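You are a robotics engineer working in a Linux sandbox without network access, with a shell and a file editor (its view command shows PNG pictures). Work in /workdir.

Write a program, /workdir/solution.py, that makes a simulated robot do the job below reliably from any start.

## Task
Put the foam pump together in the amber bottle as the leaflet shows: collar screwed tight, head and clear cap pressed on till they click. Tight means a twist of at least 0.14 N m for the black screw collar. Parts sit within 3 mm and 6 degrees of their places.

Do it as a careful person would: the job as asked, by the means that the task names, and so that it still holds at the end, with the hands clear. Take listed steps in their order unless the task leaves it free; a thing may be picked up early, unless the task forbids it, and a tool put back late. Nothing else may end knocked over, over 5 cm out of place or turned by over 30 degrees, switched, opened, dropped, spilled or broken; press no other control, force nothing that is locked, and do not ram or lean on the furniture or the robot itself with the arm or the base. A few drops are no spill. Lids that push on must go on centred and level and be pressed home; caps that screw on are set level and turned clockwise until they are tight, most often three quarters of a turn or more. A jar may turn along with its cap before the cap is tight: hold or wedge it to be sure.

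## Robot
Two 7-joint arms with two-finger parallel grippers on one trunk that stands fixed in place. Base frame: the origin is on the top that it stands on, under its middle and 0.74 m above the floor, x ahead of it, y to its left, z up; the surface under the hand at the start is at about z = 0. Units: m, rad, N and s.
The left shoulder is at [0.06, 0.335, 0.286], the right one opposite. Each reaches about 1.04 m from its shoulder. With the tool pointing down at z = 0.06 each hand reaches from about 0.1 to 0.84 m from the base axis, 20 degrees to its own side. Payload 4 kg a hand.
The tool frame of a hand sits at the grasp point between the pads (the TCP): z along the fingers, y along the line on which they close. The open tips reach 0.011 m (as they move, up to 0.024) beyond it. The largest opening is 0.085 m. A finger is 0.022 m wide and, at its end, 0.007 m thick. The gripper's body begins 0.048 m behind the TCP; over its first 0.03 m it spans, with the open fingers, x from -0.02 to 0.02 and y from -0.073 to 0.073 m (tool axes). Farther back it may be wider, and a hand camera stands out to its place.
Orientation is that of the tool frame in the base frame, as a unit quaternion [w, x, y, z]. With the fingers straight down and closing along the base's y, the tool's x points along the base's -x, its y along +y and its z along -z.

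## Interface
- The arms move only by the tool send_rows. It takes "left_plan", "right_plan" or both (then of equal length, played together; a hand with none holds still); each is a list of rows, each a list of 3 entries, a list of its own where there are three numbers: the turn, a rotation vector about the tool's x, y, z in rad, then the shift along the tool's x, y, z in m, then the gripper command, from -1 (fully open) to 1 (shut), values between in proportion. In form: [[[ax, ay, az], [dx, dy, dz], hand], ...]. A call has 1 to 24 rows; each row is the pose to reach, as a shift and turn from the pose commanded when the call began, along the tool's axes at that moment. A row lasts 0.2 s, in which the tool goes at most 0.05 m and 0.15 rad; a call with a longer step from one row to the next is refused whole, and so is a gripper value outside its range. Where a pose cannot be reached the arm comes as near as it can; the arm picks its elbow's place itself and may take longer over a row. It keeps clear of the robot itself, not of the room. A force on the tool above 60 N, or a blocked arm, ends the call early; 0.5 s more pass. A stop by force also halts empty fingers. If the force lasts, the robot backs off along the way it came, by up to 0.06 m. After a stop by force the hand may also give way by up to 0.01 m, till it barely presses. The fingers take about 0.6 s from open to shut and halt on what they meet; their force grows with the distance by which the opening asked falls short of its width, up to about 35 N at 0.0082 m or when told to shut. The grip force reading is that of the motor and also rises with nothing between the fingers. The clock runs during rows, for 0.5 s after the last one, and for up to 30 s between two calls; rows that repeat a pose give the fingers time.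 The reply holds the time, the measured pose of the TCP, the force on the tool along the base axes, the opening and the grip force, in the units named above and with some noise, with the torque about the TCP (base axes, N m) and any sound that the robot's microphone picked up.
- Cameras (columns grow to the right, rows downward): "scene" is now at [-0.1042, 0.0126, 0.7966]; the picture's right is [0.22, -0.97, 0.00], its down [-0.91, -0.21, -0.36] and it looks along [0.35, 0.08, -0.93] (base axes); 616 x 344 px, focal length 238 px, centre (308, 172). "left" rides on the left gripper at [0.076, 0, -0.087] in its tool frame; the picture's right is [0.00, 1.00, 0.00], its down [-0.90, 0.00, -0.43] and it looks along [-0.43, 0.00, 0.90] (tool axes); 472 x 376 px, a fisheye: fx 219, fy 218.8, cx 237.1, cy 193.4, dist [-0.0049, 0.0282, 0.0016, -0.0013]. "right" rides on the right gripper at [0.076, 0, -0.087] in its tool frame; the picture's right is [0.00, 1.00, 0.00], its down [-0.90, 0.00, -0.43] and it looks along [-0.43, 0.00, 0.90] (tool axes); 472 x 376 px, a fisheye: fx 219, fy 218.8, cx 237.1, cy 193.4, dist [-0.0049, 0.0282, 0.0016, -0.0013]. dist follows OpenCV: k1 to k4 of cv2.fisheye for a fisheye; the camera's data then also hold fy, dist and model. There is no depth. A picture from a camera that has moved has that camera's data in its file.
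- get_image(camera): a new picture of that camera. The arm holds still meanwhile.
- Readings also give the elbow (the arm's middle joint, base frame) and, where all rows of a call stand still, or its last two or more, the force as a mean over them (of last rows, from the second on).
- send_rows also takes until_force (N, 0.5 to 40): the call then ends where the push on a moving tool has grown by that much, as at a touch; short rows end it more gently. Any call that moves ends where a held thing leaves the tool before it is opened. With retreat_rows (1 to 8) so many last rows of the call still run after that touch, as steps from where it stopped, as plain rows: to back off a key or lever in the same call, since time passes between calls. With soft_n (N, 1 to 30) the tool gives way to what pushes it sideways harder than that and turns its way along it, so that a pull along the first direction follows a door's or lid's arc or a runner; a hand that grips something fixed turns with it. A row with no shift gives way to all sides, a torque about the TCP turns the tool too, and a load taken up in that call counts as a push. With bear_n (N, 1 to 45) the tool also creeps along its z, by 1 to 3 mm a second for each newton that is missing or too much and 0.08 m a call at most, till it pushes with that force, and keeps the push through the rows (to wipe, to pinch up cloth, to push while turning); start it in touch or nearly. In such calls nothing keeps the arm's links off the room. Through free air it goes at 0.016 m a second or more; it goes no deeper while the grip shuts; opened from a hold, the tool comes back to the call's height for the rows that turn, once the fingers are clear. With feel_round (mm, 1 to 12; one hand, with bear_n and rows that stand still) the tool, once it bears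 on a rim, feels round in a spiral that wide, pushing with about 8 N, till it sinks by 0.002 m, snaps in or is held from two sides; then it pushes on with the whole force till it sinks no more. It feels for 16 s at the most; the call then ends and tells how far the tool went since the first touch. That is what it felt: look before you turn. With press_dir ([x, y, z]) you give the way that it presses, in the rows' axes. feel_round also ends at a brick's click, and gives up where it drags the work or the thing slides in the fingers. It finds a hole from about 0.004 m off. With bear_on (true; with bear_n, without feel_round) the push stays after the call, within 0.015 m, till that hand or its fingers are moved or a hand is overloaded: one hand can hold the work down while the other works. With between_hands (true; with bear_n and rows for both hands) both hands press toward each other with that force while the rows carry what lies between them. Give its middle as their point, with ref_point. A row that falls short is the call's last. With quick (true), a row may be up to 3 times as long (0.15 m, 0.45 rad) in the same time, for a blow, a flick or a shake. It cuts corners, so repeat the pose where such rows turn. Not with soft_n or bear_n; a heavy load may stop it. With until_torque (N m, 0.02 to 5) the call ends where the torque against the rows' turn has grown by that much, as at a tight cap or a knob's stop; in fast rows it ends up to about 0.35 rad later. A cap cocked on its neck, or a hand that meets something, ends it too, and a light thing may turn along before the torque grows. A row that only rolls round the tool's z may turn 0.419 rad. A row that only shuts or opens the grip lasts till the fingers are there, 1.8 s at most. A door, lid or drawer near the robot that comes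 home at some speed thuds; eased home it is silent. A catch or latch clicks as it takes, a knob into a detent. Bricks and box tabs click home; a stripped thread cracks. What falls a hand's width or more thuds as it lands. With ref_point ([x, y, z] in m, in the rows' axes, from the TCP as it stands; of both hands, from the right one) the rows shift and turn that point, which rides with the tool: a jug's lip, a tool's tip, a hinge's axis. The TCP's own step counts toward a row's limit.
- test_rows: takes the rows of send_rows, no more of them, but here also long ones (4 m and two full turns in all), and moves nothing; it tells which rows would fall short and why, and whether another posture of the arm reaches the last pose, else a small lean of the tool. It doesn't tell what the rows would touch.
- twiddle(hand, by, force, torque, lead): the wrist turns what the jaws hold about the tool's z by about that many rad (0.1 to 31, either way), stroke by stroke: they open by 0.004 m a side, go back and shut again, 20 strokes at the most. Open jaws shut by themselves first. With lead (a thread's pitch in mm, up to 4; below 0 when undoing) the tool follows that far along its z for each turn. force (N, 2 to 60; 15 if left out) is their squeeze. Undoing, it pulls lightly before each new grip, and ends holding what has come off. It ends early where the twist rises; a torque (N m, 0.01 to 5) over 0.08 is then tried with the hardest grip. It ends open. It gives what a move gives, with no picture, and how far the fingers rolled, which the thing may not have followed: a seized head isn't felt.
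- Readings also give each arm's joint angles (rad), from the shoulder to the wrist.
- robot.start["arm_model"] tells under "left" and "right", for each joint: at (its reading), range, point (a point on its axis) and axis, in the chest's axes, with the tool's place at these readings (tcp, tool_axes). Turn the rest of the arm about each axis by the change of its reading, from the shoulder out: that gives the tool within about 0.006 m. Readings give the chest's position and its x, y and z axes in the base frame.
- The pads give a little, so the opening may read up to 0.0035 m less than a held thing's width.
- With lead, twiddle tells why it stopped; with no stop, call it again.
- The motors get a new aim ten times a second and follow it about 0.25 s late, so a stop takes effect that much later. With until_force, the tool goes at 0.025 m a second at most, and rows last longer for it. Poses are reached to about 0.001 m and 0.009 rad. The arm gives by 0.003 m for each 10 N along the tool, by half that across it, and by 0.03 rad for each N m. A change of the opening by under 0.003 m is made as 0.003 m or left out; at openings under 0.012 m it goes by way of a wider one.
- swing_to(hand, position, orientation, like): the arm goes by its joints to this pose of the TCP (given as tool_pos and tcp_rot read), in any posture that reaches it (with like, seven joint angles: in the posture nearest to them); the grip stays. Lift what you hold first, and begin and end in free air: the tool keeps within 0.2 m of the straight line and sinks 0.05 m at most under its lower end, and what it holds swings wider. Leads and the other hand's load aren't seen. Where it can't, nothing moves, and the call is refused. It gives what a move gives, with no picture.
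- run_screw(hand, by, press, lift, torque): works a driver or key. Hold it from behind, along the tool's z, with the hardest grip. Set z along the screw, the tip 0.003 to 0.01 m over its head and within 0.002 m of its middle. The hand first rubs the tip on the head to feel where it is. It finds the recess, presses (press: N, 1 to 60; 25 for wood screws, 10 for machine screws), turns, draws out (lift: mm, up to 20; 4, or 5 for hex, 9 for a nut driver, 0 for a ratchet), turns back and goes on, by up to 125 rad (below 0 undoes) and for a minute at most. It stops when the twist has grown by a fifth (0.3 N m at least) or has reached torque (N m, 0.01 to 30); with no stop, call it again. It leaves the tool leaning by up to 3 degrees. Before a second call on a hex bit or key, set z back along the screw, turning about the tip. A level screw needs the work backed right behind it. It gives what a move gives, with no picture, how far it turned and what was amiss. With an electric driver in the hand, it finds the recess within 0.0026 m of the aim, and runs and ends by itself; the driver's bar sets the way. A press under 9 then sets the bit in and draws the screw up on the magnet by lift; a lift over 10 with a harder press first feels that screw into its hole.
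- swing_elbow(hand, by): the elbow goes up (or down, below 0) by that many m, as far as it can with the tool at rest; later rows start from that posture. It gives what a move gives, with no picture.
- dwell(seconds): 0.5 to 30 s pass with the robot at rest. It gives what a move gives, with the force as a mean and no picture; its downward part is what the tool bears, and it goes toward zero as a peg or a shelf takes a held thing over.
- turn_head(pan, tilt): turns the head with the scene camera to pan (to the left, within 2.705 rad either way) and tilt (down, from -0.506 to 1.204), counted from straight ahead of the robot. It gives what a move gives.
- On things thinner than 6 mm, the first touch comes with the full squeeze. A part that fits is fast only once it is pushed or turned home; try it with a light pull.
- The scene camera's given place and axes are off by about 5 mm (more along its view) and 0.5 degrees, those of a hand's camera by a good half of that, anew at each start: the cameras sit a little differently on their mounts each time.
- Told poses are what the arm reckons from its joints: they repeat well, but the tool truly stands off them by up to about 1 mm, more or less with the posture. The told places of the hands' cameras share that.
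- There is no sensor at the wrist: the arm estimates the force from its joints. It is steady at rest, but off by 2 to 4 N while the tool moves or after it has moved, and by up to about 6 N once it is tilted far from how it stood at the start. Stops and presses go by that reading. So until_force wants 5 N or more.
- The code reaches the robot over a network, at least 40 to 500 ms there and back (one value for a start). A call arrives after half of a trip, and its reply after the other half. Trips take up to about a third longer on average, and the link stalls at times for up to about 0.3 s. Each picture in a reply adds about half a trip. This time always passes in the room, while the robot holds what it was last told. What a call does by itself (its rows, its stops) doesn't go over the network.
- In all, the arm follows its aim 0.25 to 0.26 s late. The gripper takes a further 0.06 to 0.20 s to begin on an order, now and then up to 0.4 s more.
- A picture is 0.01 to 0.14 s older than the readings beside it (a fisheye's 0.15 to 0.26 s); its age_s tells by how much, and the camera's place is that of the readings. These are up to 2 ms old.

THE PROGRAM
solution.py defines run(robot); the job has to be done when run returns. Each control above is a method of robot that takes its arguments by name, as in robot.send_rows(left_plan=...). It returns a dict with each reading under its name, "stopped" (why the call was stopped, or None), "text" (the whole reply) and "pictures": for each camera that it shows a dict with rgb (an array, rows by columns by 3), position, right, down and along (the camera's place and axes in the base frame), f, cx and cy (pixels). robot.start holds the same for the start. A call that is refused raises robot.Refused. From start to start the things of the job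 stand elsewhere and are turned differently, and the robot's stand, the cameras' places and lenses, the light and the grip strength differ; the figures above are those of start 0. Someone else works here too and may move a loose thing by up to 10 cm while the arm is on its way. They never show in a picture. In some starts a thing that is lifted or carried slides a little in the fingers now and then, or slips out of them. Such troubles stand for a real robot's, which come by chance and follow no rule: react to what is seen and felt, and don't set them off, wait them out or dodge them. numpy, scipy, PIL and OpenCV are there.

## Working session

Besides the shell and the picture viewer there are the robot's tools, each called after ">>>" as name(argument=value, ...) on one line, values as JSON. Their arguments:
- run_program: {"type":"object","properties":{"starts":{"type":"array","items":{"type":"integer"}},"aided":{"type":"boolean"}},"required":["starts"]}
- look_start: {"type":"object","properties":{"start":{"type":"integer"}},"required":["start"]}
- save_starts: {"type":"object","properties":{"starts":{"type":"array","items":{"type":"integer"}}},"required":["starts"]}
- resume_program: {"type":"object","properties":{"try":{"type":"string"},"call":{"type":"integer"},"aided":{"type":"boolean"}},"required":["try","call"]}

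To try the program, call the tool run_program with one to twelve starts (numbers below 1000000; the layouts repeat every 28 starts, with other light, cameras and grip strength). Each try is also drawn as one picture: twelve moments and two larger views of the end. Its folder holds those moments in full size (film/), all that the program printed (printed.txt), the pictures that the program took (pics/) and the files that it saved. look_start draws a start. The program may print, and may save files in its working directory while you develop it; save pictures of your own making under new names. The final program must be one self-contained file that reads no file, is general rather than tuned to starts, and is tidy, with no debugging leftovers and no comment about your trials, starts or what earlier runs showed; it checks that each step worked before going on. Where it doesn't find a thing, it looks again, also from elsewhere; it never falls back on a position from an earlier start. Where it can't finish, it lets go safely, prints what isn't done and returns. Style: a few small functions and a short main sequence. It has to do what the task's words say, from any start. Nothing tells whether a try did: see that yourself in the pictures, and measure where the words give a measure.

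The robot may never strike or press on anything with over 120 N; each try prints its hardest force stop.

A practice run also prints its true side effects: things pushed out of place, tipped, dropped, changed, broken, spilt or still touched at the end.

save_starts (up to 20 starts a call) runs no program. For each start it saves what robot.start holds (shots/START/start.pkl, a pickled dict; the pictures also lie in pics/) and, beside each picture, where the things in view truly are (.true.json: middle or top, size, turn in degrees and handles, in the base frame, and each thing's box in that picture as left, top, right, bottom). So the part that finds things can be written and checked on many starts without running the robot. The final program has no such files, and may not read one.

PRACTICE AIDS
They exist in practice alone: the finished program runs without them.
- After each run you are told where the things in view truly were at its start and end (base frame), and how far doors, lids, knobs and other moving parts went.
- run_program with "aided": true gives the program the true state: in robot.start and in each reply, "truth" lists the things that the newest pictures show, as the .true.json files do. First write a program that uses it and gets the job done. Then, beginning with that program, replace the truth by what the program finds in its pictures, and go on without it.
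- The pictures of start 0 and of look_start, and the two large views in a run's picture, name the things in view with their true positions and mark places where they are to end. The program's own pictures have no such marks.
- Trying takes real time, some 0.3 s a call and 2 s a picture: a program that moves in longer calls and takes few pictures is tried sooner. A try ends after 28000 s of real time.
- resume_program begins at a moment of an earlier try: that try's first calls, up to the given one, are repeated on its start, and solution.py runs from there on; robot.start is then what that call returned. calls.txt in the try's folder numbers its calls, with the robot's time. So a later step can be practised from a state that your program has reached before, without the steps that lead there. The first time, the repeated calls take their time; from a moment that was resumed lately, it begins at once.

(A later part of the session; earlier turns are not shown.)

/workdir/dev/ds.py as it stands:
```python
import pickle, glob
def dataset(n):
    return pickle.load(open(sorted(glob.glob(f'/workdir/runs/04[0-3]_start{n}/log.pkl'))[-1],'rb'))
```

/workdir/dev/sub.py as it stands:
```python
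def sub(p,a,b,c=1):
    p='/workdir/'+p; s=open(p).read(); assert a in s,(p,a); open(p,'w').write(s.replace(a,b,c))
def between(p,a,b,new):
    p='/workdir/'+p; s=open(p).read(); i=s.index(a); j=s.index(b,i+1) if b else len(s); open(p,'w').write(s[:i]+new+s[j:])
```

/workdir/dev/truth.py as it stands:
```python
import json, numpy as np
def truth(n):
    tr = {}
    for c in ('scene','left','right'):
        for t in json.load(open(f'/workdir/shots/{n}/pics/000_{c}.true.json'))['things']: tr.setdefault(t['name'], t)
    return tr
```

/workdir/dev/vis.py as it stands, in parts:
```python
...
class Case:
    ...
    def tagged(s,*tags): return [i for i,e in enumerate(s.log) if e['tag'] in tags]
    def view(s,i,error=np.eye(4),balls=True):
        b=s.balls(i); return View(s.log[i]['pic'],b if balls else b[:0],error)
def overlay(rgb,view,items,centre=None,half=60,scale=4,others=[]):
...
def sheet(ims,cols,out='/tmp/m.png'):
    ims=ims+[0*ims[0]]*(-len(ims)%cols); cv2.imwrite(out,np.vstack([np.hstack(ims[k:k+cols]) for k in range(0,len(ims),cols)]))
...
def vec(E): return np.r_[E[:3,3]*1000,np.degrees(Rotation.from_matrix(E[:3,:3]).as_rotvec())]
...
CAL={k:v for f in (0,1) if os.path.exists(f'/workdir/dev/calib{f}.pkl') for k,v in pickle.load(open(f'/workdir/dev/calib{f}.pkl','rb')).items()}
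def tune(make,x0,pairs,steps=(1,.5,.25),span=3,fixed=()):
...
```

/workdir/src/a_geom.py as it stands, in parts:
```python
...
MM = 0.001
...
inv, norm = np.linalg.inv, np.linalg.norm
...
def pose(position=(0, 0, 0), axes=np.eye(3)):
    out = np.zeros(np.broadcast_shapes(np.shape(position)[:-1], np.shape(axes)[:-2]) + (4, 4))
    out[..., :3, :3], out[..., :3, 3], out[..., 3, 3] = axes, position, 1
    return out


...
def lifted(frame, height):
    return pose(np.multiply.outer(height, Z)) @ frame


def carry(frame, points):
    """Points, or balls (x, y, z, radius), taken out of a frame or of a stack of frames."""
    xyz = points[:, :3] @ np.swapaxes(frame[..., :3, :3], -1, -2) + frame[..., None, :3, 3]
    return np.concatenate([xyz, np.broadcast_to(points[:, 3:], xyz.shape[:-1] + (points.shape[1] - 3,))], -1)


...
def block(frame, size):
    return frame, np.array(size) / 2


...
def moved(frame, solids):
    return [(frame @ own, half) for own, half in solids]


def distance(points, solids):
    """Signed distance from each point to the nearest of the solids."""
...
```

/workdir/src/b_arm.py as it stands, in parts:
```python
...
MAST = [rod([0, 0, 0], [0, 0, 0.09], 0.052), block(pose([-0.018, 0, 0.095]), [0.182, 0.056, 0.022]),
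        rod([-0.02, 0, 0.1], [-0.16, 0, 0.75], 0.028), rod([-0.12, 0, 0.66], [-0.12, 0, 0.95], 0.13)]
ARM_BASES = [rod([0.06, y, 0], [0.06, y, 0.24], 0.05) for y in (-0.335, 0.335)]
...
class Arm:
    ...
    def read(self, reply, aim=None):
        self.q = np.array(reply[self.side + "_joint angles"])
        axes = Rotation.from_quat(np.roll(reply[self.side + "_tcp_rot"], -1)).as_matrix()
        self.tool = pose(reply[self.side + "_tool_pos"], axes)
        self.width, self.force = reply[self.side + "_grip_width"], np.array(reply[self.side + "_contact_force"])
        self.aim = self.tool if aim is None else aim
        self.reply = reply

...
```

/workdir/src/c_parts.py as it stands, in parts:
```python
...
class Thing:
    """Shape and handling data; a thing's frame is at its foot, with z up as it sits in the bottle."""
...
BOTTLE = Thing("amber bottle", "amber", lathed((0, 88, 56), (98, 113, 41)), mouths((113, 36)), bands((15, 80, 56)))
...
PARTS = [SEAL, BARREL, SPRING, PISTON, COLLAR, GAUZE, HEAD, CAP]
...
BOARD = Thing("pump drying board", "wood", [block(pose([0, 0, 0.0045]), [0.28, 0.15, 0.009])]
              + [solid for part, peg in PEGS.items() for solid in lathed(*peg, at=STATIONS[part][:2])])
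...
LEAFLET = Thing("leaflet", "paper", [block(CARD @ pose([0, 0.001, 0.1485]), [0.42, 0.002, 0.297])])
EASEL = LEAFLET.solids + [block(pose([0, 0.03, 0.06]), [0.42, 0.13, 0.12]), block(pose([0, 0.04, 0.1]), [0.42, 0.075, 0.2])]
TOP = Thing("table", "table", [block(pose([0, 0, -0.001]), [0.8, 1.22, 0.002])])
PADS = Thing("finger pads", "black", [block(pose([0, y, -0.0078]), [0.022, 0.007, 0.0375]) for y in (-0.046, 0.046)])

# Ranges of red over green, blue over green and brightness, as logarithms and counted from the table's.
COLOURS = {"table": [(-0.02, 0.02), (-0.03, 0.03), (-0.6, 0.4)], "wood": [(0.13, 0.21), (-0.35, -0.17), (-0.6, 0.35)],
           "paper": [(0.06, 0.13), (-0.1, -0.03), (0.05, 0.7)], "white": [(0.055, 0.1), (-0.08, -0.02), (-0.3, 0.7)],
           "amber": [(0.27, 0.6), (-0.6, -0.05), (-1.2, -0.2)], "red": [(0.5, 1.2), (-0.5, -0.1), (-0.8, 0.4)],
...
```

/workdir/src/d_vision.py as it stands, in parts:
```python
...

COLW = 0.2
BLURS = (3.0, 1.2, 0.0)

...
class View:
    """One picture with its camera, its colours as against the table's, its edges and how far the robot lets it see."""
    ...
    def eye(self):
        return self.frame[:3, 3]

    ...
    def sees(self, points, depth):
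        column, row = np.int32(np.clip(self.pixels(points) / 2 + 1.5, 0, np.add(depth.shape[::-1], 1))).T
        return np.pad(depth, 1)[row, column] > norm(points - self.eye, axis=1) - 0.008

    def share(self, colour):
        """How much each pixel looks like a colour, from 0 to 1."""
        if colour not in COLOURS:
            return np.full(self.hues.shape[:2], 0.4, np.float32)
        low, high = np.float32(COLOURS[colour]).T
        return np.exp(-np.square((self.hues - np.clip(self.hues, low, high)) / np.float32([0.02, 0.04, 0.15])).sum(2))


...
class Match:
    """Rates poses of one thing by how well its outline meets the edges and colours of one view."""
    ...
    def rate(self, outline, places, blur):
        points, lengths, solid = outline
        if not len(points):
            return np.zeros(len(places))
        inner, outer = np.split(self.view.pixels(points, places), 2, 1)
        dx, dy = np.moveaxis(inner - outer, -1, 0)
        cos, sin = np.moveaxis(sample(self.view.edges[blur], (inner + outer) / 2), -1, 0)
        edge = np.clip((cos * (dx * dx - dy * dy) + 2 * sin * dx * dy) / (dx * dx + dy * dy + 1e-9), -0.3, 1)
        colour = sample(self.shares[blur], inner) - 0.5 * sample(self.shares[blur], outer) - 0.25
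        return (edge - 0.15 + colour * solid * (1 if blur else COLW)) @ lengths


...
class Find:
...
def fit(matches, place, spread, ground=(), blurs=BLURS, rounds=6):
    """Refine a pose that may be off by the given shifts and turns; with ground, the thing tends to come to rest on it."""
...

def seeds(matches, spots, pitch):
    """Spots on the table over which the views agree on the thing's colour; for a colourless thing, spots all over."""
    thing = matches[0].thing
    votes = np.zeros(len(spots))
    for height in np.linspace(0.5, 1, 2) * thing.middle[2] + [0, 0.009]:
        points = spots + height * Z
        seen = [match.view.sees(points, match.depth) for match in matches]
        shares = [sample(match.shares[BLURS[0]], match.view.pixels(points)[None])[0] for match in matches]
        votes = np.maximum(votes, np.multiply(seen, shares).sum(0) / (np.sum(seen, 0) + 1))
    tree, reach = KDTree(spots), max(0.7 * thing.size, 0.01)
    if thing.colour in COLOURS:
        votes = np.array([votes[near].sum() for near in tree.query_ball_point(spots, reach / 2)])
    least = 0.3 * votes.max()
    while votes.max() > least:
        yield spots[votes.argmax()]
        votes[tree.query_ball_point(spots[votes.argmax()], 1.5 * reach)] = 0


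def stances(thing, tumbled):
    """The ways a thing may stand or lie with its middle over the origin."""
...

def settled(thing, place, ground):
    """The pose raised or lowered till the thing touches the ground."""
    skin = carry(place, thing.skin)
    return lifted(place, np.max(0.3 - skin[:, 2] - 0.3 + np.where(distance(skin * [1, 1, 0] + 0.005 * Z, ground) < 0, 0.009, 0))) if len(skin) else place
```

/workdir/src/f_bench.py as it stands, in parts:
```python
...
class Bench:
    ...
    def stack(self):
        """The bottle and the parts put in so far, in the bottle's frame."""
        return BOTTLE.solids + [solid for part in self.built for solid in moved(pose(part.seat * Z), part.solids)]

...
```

View /tmp/m.png

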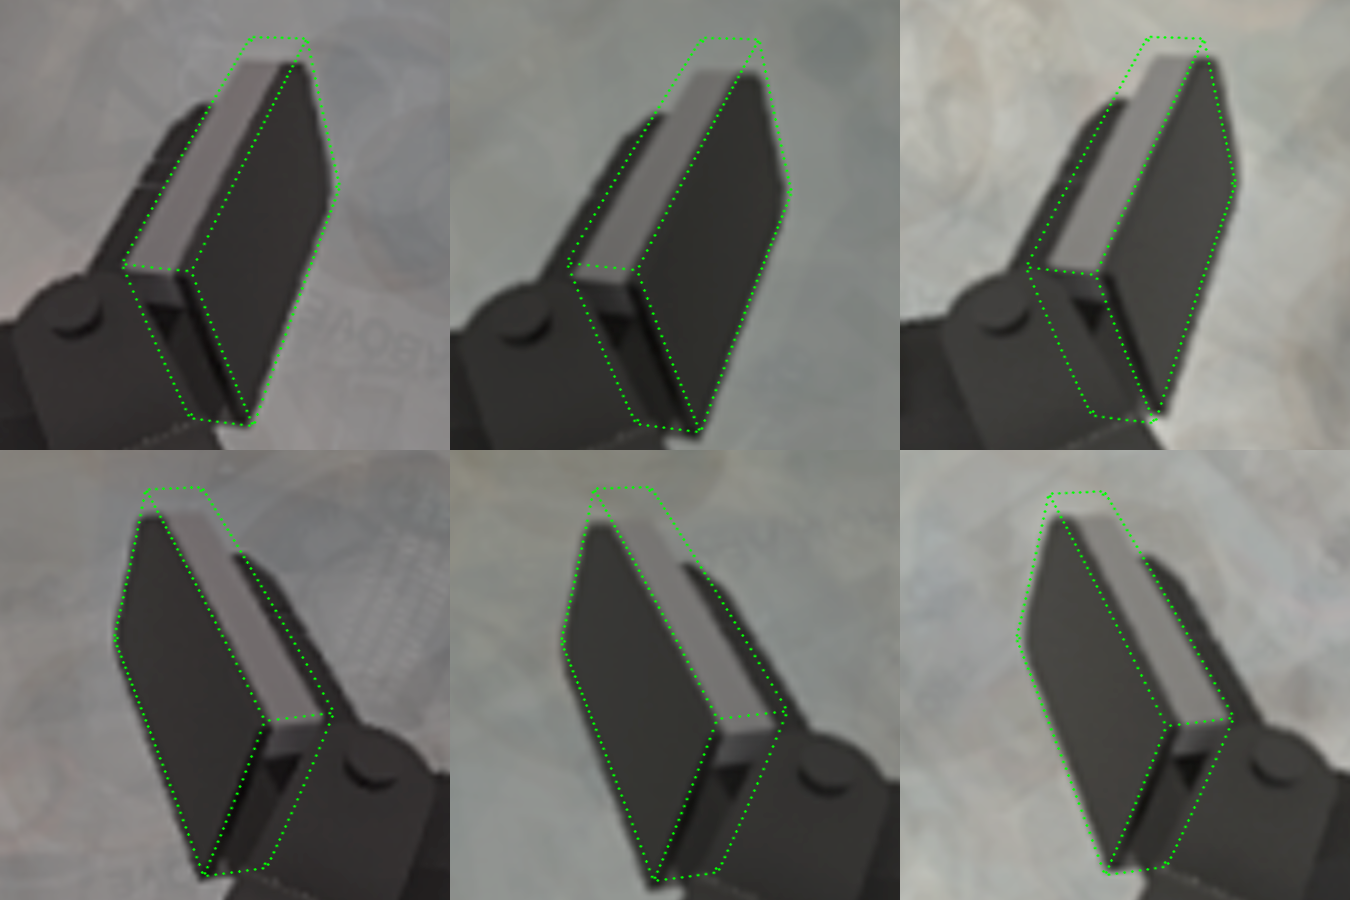

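```bash
cd /workdir && cat > dev/t3.py <<'EOF'
exec(open('/workdir/dev/vis.py').read())
def mk(x):
    y0,y1,y2,w,tip,root=np.array(x)*MM
    return Thing('pads','none',[block(pose([0,s*(a+b)/2,(tip+root)/2]),[w,b-a,tip-root]) for s in (-1,1) for a,b in ((y0,y1),(y1,y2))])
x=[42.5,44,49.5,22,10,-26.5]; V=[]
for (n,s),(P,E) in CAL.items():
    c=Case(n); idx=[i for i,e in enumerate(c.log) if e['cam']==s]
    if len(idx)<8: continue
    pic=dict(c.log[idx[0]]['pic']); pic['rgb']=np.uint8(np.mean([c.log[i]['pic']['rgb'] for i in idx],0))
    v=View(pic,np.zeros((0,4)),E); v.frame=inv(c.log[idx[0]]['tool'][s=='right'])@v.frame; V.append((v,pic))
for it in range(3):
    th=mk(x); ms=[Match(th,v,[]) for v,_ in V]
    F=[fit([m],np.eye(4),[.001,.001,.001,0,0,.003],blurs=(1.2,1.2,0.)) for m in ms]
    D=np.array([vec(f.place) for f in F]); print(D.mean(0),D.std(0),np.mean([f.quality for f in F]))
    x,*r=tune(mk,x,[(m,f.place) for m,f in zip(ms,F)],steps=(.4,.15)); print(x,r)
ims=[]
for k in (3,12,20):
    for y in (-1,1): ims.append(overlay(V[k][1]['rgb'],V[k][0],[(mk(x),F[k].place)],(F[k].place@[0,y*.048,-.009,1])[:3],45,5))
sheet(ims[::2]+ims[1::2],3)
EOF
python3 dev/t3.py
```

```text
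[ 0.132  0.356 -0.984  0.     0.    -0.03 ] [0.598 0.593 0.625 0.    0.    0.184] 0.26096313918277114
[ 42.8   42.8   49.1   22.45  10.95 -26.1 ] [np.float64(367.9472476701075), np.float64(244.75190823827856)]
[ 0.708  0.359 -1.034  0.     0.     0.02 ] [0.796 0.574 0.478 0.    0.    0.16 ] 0.3147468367978239
[ 42.95  42.95  48.25  23.95  11.4  -25.95] [np.float64(502.6620468644465), np.float64(394.19794179298316)]
[ 0.676  0.363 -1.047  0.     0.     0.017] [0.603 0.582 0.474 0.    0.    0.177] 0.4316226448149281
[ 42.95  42.95  48.1   23.95  11.4  -25.95] [np.float64(552.1094248803913), np.float64(549.8548634619124)]
```

View /tmp/m.png

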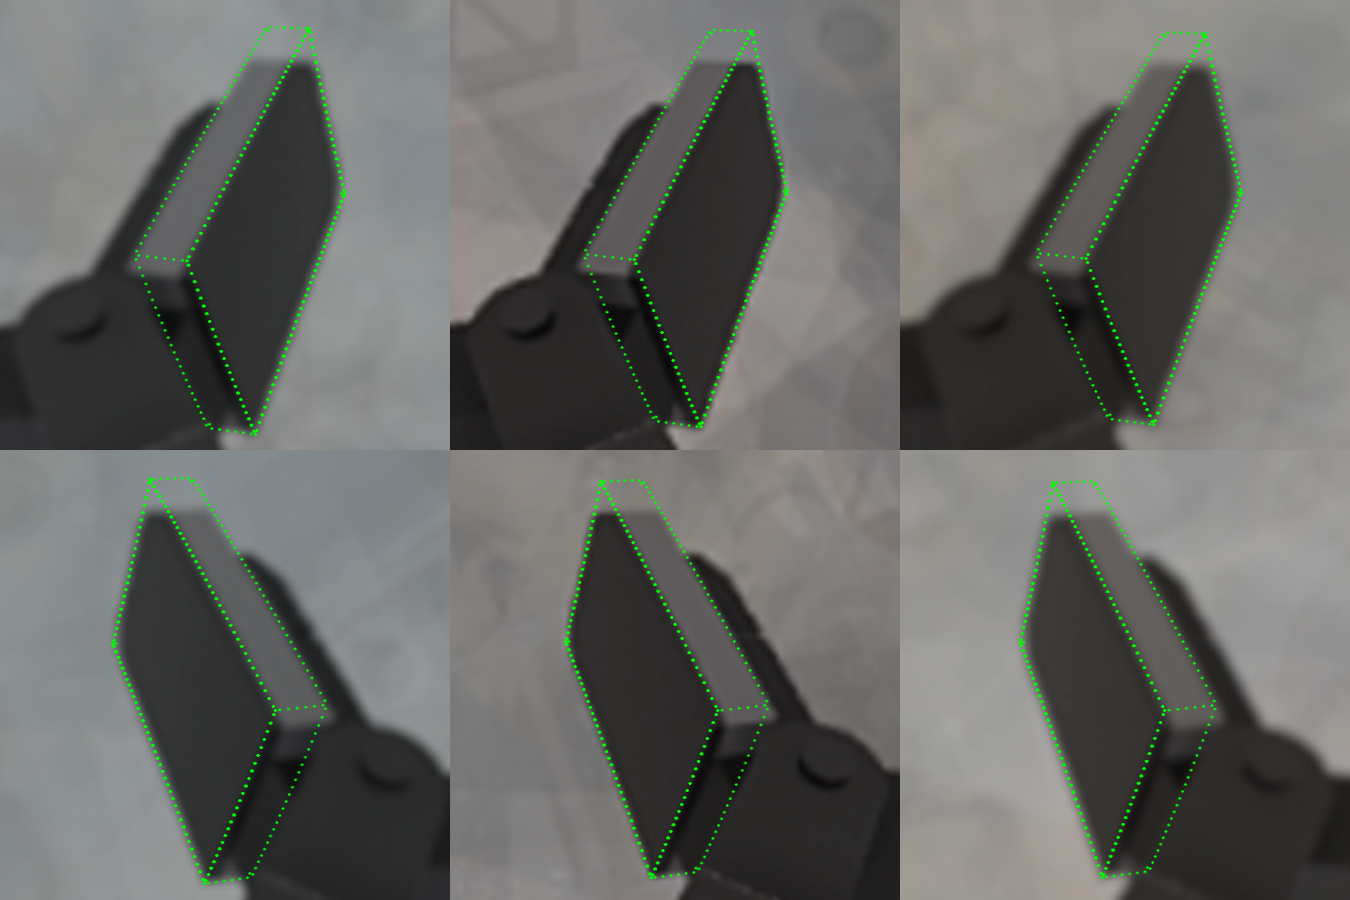

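```bash
cd /workdir && sed -i 's/y0,y1,y2,w,tip,root=np.array(x)\*MM/y0,y1,y2,w,tip,root=np.array(x)*MM; y1=y0+y1/; s/x=\[42.5,44,49.5,22,10,-26.5\]/x=[42.5,1.5,49.2,21.5,10.5,-26.5]/; s/steps=(.4,.15))/steps=(.3,.1),fixed=(1,) if it<2 else ())/' dev/t3.py && python3 dev/t3.py
```

```text
[ 0.409  0.365 -1.126  0.     0.     0.002] [0.602 0.584 0.484 0.    0.    0.214] 0.29002406217267673
[ 42.5   1.5  49.1  21.6  10.4 -26.5] [np.float64(272.6412920365517), np.float64(271.0961571571011)]
[ 0.413  0.363 -1.118  0.     0.    -0.008] [0.603 0.585 0.484 0.    0.    0.191] 0.2918243366363027
[ 42.5   1.5  49.   21.6  10.4 -26.5] [np.float64(272.5436788002502), np.float64(272.53997482468105)]
[ 0.446  0.365 -1.121  0.     0.    -0.002] [0.603 0.586 0.486 0.    0.    0.183] 0.29245363034803495
[ 42.5   1.5  49.   21.6  10.4 -26.5] [np.float64(272.9051341549776), np.float64(272.9051341549776)]
```

View /tmp/m.png

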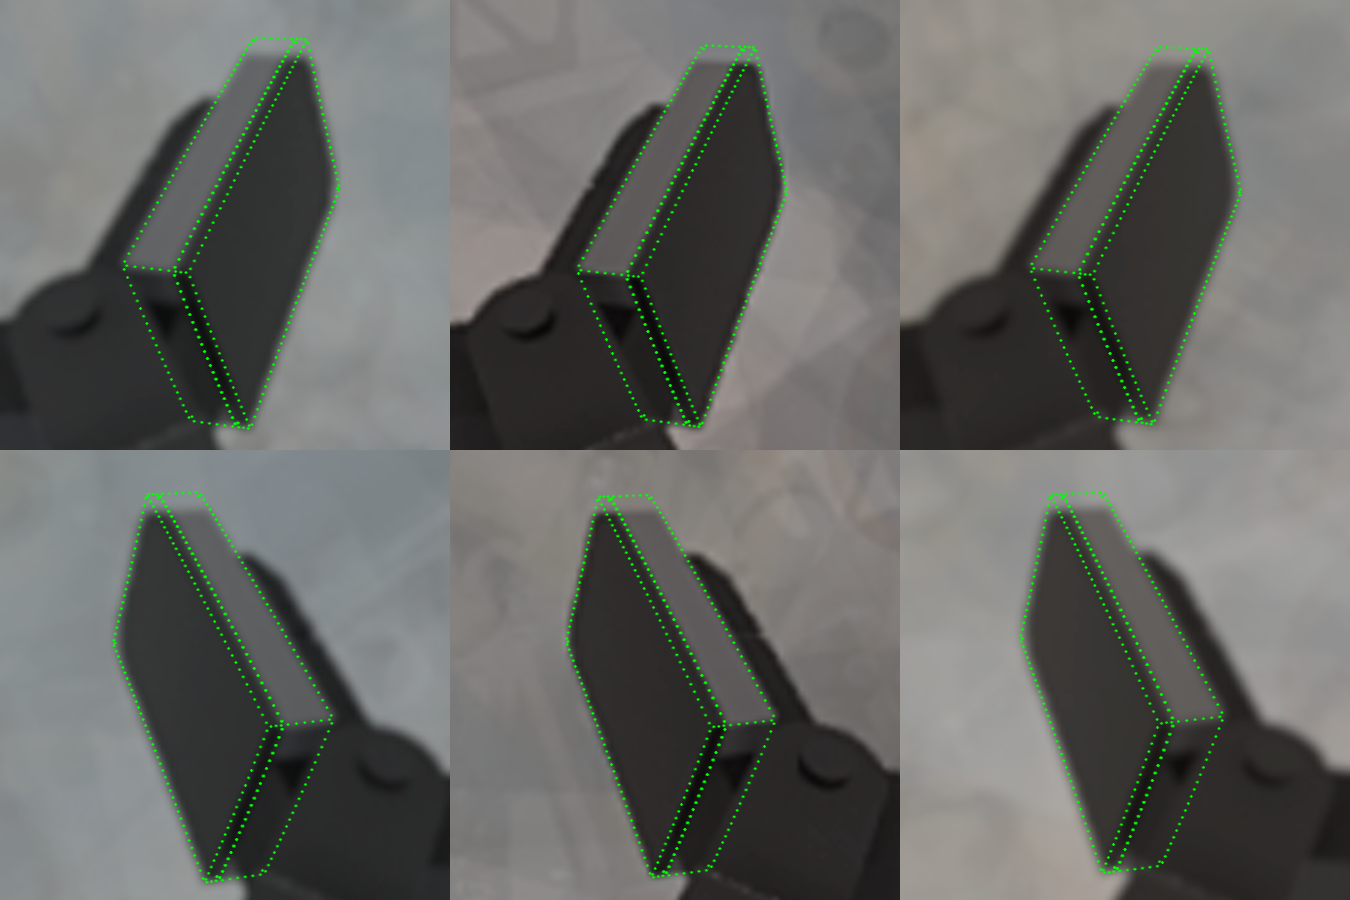

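```bash
cd /workdir && cat > /tmp/e.py <<'EOF'
import sys; sys.path.insert(0,'/workdir/dev')
from sub import *
between('src/c_parts.py','PADS = ','\n\n# Ranges','''PADS = Thing("open finger pads", "mixed", [block(pose([0, side * y, -0.008]), [0.0217, thick, 0.037])
                                           for side in (-1, 1) for y, thick in ((0.04325, 0.0015), (0.0465, 0.005))])''')
sub('src/d_vision.py','COLW = 0.2\n','')
sub('src/d_vision.py','(1 if blur else COLW)','(1 if blur else 0.2)')
between('src/d_vision.py','def settled',None,'''def settled(thing, place, ground):
    """The pose raised or lowered till the thing touches the table or the board."""
    skin = carry(place, thing.skin)
    floor = np.where(distance(skin * [1, 1, 0] + 0.005 * Z, ground) < 0, 0.009, 0)
    return lifted(place, np.max(floor - skin[:, 2])) if len(skin) else place


def freedom(thing, shift, angle):
    """How a thing at rest may be off: parts in any way, the others only along the table."""
    return [shift, shift, 0.4 * shift, angle, angle, angle] if thing in PARTS else [shift, shift, 0, 0, 0, angle * (thing is not BOTTLE)]


def search(matches, spots, ground, tumbled=True, count=5):
    """The best find of a thing over some spots on the table."""
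    thing = matches[0].thing
    reach, rough = np.clip(0.3 * thing.size, 0.005, 0.1), []
    for spot in itertools.islice(seeds(matches, spots), count):
        near = sorted(matches, key=lambda match: norm(match.view.eye - spot) - match.view.sees(spot[None] + 0.02 * Z, match.depth)[0])[:3]
        for stance in stances(thing, tumbled):
            rough.append(fit(near, settled(thing, pose(spot) @ stance, ground), [reach, reach, 0, 0, 0, 0.12], blurs=BLURS[:1], rounds=2))
    rough.sort(key=lambda find: -find.score)
    finds = [fit(matches, find.place, freedom(thing, 0.5 * reach, 0.1), ground, (3, 3, 1.2, 0)) for find in rough[:5]]
    return max(finds, key=lambda find: find.score, default=Find(np.eye(4), 0, 0))
''')
sub('src/d_vision.py','def seeds(matches, spots, pitch):','def seeds(matches, spots):')
EOF
python3 /tmp/e.py
cat >> dev/vis.py <<'EOF'
def pad_error(c,s):
    idx=[i for i,e in enumerate(c.log) if e['cam']==s][:3]
    if not idx: return np.eye(4)
    views=[c.view(i,balls=False) for i in idx]
    for v,i in zip(views,idx): v.frame=inv(c.log[i]['tool'][s=='right'])@v.frame
    f=fit([Match(PADS,v,[]) for v in views],np.eye(4),[.003,.003,.003,0,0,.004],blurs=(3.,3.,1.2,0.))
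    return inv(views[0].frame)@inv(f.place)@views[0].frame
def disc(centre,radius,pitch):
    g=np.stack(np.meshgrid(*[np.arange(-radius,radius,pitch)]*2,[0]),-1).reshape(-1,3); return g[norm(g,axis=1)<radius]+np.multiply(centre,[1,1,0])
def yaw_of(P): return np.degrees(np.arctan2(P[1,0],P[0,0]))
EOF
cat > dev/tscene.py <<'EOF'
exec(open('/workdir/dev/vis.py').read())
for n in map(int,sys.argv[1:]):
    c=Case(n); t0=time.time(); views=[c.view(i) for i in c.tagged('room')]; others=MAST[:3]+ARM_BASES; s=f'{n:2d}'
    spots=disc([0.2,0,0],0.9,0.02)
    for th,true in ((TOP,c.table[0]),(LEAFLET,c.true[LEAFLET]),(BOARD,c.true[BOARD]),(BOTTLE,c.true[BOTTLE])):
        f=search([Match(th,v,others) for v in views],spots,[],count=2 if th is TOP else 3)
        d=(f.place[:2,3]-true[:2,3])*1000; dy=(yaw_of(f.place)-yaw_of(true)+90)%180-90 if th in (TOP,BOARD) else (yaw_of(f.place)-yaw_of(true)+180)%360-180
        s+=' | %s %4.0f %4.0f %4.0f q%.2f'%(th.name[:5],*d,dy*(th is not BOTTLE),f.quality)
        if th is TOP: spots=disc([0.2,0,0],0.9,0.01); spots=spots[distance(spots,moved(f.place,TOP.solids))<1e-4]
        else: others=others+moved(f.place,EASEL if th is LEAFLET else th.solids)
    print(s,round(time.time()-t0,1),flush=True)
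EOF
export OMP_NUM_THREADS=1 OPENBLAS_NUM_THREADS=1; python3 dev/tscene.py $(seq 0 2 27) > /tmp/a.txt & python3 dev/tscene.py $(seq 1 2 27) > /tmp/b.txt; wait; sort -n /tmp/a.txt /tmp/b.txt
```

```text
 0 | table   -1    2    0 q0.39 | leafl   23   -1    2 q0.24 | pump    10   -3   -0 q0.12 | amber    1   -2    0 q0.12 5.2
 1 | table   -8   10    0 q0.46 | leafl   -1   -0   -0 q0.34 | pump     0    2   -0 q0.13 | amber   -3    2    0 q0.15 5.5
 2 | table   -8 -116   -0 q0.14 | leafl    6   -5    0 q0.28 | pump    -2   -7    0 q0.12 | amber   -3   -8    0 q0.09 5.1
 3 | table   -2 -264    0 q0.26 | leafl    6    2   -0 q0.29 | pump     6   -1    0 q0.17 | amber    1   -0    0 q0.15 4.9
 4 | table  147 -143   -0 q0.37 | leafl    8   14    0 q0.45 | pump     1   -8    0 q0.12 | amber   -4   -1    0 q0.16 5.3
 5 | table  165 -170   -1 q0.18 | leafl    9    5   -1 q0.32 | pump    -3  -10   -0 q0.14 | amber   -4   -5    0 q0.05 4.9
 6 | table   -9 -375   -0 q0.17 | leafl  196 -600   51 q0.11 | pump    -2   -5    1 q0.11 | amber   -8   -4    0 q0.12 4.9
 7 | table   -5    7   -0 q0.40 | leafl   11   -6    0 q0.41 | pump     1   -3    0 q0.24 | amber   -5   -5    0 q0.17 5.2
 8 | table  -11  104   -0 q0.26 | leafl    8   -1   -0 q0.27 | pump    -1   -1    0 q0.12 | amber   -7    2    0 q0.10 4.9
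 9 | table  187 -167   -0 q0.20 | leafl   12   21    0 q0.25 | pump     3    8    0 q0.06 | amber   -8    8    0 q0.05 5.4
10 | table  173 -177   -1 q0.18 | leafl    7    6   -0 q0.49 | pump    -1   -7   -0 q0.17 | amber   -5   -2    0 q0.10 5.1
11 | table  170 -176   -1 q0.16 | leafl  158 -616   75 q0.12 | pump    -5   -9   -1 q0.05 | amber   -8   -1    0 q0.06 4.7
12 | table   -4    6   -0 q0.48 | leafl   11    4   -0 q0.29 | pump     6  -12    0 q0.13 | amber    2   -8    0 q0.10 5.4
13 | table   11   11   -1 q0.25 | leafl   16   -2   -1 q0.22 | pump    14    4   -0 q0.03 | amber   12    0    0 q-0.01 5.4
14 | table   -1   19    0 q0.31 | leafl    8    6   -1 q0.22 | pump     8    9    0 q0.04 | amber   -3    7    0 q0.07 5.3
15 | table  185 -173   -0 q0.23 | leafl    9   15   -0 q0.34 | pump     4   -1   -0 q0.15 | amber   -3    2    0 q0.06 5.5
16 | table   -9   -2   -0 q0.37 | leafl   -0   -8   -1 q0.23 | pump    -3   -6   -0 q0.15 | amber   -5   -6    0 q0.09 5.6
17 | table   -6 -256   -0 q0.27 | leafl    3   -2   -1 q0.35 | pump     3   -3   -0 q0.25 | amber    0   -2    0 q0.17 5.5
18 | table    0    8   -0 q0.29 | leafl   10   -6    1 q0.21 | pump     8    3   -0 q0.10 | amber    2   -2    0 q0.05 5.1
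19 | table   -6    5   -0 q0.44 | leafl    6   -3    1 q0.33 | pump    -2   -3    0 q0.18 | amber   -6   -3    0 q0.15 5.2
20 | table   -4   11    0 q0.54 | leafl   16    1   -0 q0.28 | pump     5    3    0 q0.16 | amber    0    2    0 q0.15 5.4
21 | table   -9    5   -0 q0.42 | leafl   -2   -3   -1 q0.25 | pump    -2   -3   -0 q0.16 | amber   -7   -2    0 q0.11 5.2
22 | table  -10 -128    1 q0.17 | leafl   13    8    0 q0.19 | pump     1   -3    0 q0.12 | amber   -6   -1    0 q0.10 5.4
23 | table   -3 -119   -0 q0.24 | leafl    7   -5   -0 q0.22 | pump     5   -4   -0 q0.18 | amber    2   -3    0 q0.17 5.0
24 | table    5  -97   -1 q0.23 | leafl  238 -546   57 q0.03 | pump    13    1   -1 q0.11 | amber   13    0    0 q0.04 4.8
25 | table   -8   12    0 q0.38 | leafl    8    6    1 q0.31 | pump     2    1    1 q0.16 | amber   -5    1    0 q0.17 5.8
26 | table   -7  113    0 q0.28 | leafl   18   -2   -1 q0.23 | pump     2   -1   -0 q0.14 | amber   -3    1    0 q0.12 5.4
27 | table    6   28    1 q0.17 | leafl   13   15   -0 q0.18 | pump    16   14    0 q0.02 | amber    5    8    0 q0.02 5.1
```

```bash
cd /workdir && cat > /tmp/e.py <<'EOF'
import sys; sys.path.insert(0,'/workdir/dev')
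from sub import *
sub('src/d_vision.py','for height in np.linspace(0.5, 1, 2) * thing.middle[2] + [0, 0.009]:','for height in [0.01, 0.02, thing.middle[2] + 0.005] if thing in PARTS else [thing.middle[2]]:')
between('src/d_vision.py','def search',None,'''def search(matches, spots, ground, tumbled=True, count=5, blurs=BLURS):
    """The best find of a thing over some spots on the table."""
    thing = matches[0].thing
    reach, rough = max(0.3 * thing.size, 0.005), []
    for spot in itertools.islice(seeds(matches, spots), count):
        near = sorted(matches, key=lambda match: norm(match.view.eye - spot) - match.view.sees(spot[None] + 0.02 * Z, match.depth)[0])[:3]
        for stance in stances(thing, tumbled):
            start = settled(thing, pose(spot) @ stance, ground)
            rough.append(fit(near, start, [reach, reach, 0, 0, 0, 0.12], blurs=BLURS[:1], rounds=2 if thing in PARTS else 4))
    rough.sort(key=lambda find: -find.score)
    finds = [fit(matches, find.place, freedom(thing, 0.6 * reach, 0.1), ground, (blurs[0], *blurs)) for find in rough[:5]]
    return max(finds, key=lambda find: find.score, default=Find(np.eye(4), 0, 0))
''')
sub('dev/tscene.py','count=2 if th is TOP else 3)','count=2 if th is TOP else 4,blurs=BLURS[:2])')
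EOF
python3 /tmp/e.py
export OMP_NUM_THREADS=1 OPENBLAS_NUM_THREADS=1; python3 dev/tscene.py $(seq 0 2 27) > /tmp/a.txt & python3 dev/tscene.py $(seq 1 2 27) > /tmp/b.txt; wait; sort -n /tmp/a.txt /tmp/b.txt
```

```text
 0 | table    0    4    0 q0.85 | leafl   16   -1    3 q0.61 | pump    11   -4   -1 q0.29 | amber    2   -1    0 q0.39 6.0
 1 | table   -7   10    0 q0.87 | leafl    2    0    0 q0.65 | pump     0    2   -0 q0.35 | amber   -5    1    0 q0.41 6.2
 2 | table   -4    1   -0 q0.63 | leafl    5   -4   -1 q0.63 | pump    -1   -6   -0 q0.42 | amber   -5   -7    0 q0.36 6.0
 3 | table   -2    6    0 q0.94 | leafl    8    4   -0 q0.60 | pump     6   -1   -0 q0.36 | amber   -0   -1    0 q0.41 5.3
 4 | table   -8   14   -0 q1.12 | leafl    9   13   -0 q0.85 | pump     3  -10    0 q0.28 | amber   -5   -1    0 q0.40 6.4
 5 | table  -11   14   -0 q0.96 | leafl   10    5   -1 q0.79 | pump    -2  -10   -0 q0.34 | amber   -6   -5    0 q0.31 5.3
 6 | table   -9    5    0 q0.69 | leafl    2   -0   -0 q0.56 | pump    -1   -3   -0 q0.28 | amber   -9   -5    0 q0.40 5.6
 7 | table   -4    6   -0 q0.79 | leafl    9   -7    1 q0.76 | pump     1   -3    0 q0.49 | amber   -6   -5    0 q0.40 5.8
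 8 | table  -10   13    0 q0.81 | leafl    8    1   -0 q0.62 | pump    -2    3   -0 q0.33 | amber   -8    1    0 q0.37 5.5
 9 | table   -6   28   -0 q0.92 | leafl   12   17   -1 q0.65 | pump     4    5    0 q0.21 | amber   -7    9    0 q0.27 5.5
10 | table   -8   11   -1 q0.92 | leafl    7    7   -0 q0.93 | pump    -1   -7   -0 q0.33 | amber   -9   -1    0 q0.32 5.7
11 | table  170 -177   -1 q0.41 | leafl  237 -512   78 q0.46 | pump    -1  -12    0 q0.16 | amber   -9   -2    0 q0.31 5.1
12 | table   -4    6   -1 q0.98 | leafl   11    5   -1 q0.72 | pump     6  -13    1 q0.34 | amber    0   -7    0 q0.36 5.9
13 | table   10   11   -1 q0.59 | leafl   19    1   -0 q0.48 | pump    14    6   -1 q0.19 | amber    8   -1    0 q0.13 5.6
14 | table   -1   19    1 q0.77 | leafl    8    5    0 q0.55 | pump     9    7   -1 q0.22 | amber   -2    3    0 q0.32 5.3
15 | table   -9   22    0 q1.04 | leafl   10   15   -1 q0.80 | pump     5   -1    0 q0.33 | amber   -5    3    0 q0.31 6.2
16 | table   -7   -1   -0 q0.83 | leafl    2   -7   -1 q0.58 | pump    -2   -6   -0 q0.47 | amber   -7   -6    0 q0.37 5.4
17 | table   -4    4   -0 q0.90 | leafl    4   -2   -0 q0.64 | pump     3   -3   -0 q0.51 | amber   -1   -3    0 q0.42 5.6
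18 | table    2    9   -0 q0.72 | leafl   10   -3    1 q0.53 | pump     8    1   -0 q0.30 | amber    1   -3    0 q0.31 5.1
19 | table   -6    4   -0 q0.83 | leafl    5   -4    0 q0.70 | pump    -1   -3   -1 q0.34 | amber   -8   -4    0 q0.40 5.2
20 | table   -3   11    0 q0.93 | leafl   11    2    1 q0.63 | pump     7    2   -1 q0.28 | amber   -2    1    0 q0.41 5.5
21 | table   -8    5   -0 q0.82 | leafl    1   -2   -1 q0.58 | pump    -2   -1    0 q0.36 | amber   -9   -2    0 q0.38 5.6
22 | table   -9    5    0 q0.73 | leafl   12    4    0 q0.55 | pump     2   -2    1 q0.41 | amber   -8    0    0 q0.36 5.5
23 | table   -1   -0   -0 q0.82 | leafl    3   -5    1 q0.52 | pump     5   -5   -1 q0.39 | amber    1   -3    0 q0.42 5.4
24 | table    8    1   -1 q0.75 | leafl   28   -0   -2 q0.44 | pump    14    2   -2 q0.29 | amber    9   -3    0 q0.26 5.7
25 | table   -7   11    1 q0.74 | leafl    4    6    0 q0.62 | pump     3    1   -0 q0.29 | amber   -6   -0    0 q0.41 6.2
26 | table   -6    7    0 q0.94 | leafl   14    1    1 q0.56 | pump     2   -0   -0 q0.32 | amber   -4    1    0 q0.39 5.9
27 | table    6   25    1 q0.58 | leafl   15   15   -0 q0.46 | pump    16   13   -1 q0.19 | amber    5    6    0 q0.20 5.7
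```

```bash
cd /workdir && cat > dev/t.py <<'EOF'
exec(open('/workdir/dev/vis.py').read())
c=Case(11); ims=[]
for i in c.tagged('room'):
    v=c.view(i); im=overlay(c.log[i]['pic']['rgb'],v,[(LEAFLET,c.true[LEAFLET]),(TOP,c.table[0])],scale=1,others=MAST[:3]+ARM_BASES); ims.append(im)
    if i==2: ims.append(np.uint8(np.dstack([v.share('table'),v.share('paper'),cv2.resize(np.float32(v.free<8),(616,344))])*255))
for s in ('left','right'): ims.append(cv2.resize(np.ascontiguousarray(c.d['pics'][s]['rgb'][:,:,::-1]),(616,344)))
sheet(ims,2)
print(c.arms[0].q,c.arms[0].tool[:3,3])
EOF
python3 dev/t.py
```

```text
[-1.658 -1.026 -1.248  1.374 -1.059  1.948 -3.06 ] [ 0.376 -0.012  0.3  ]
```

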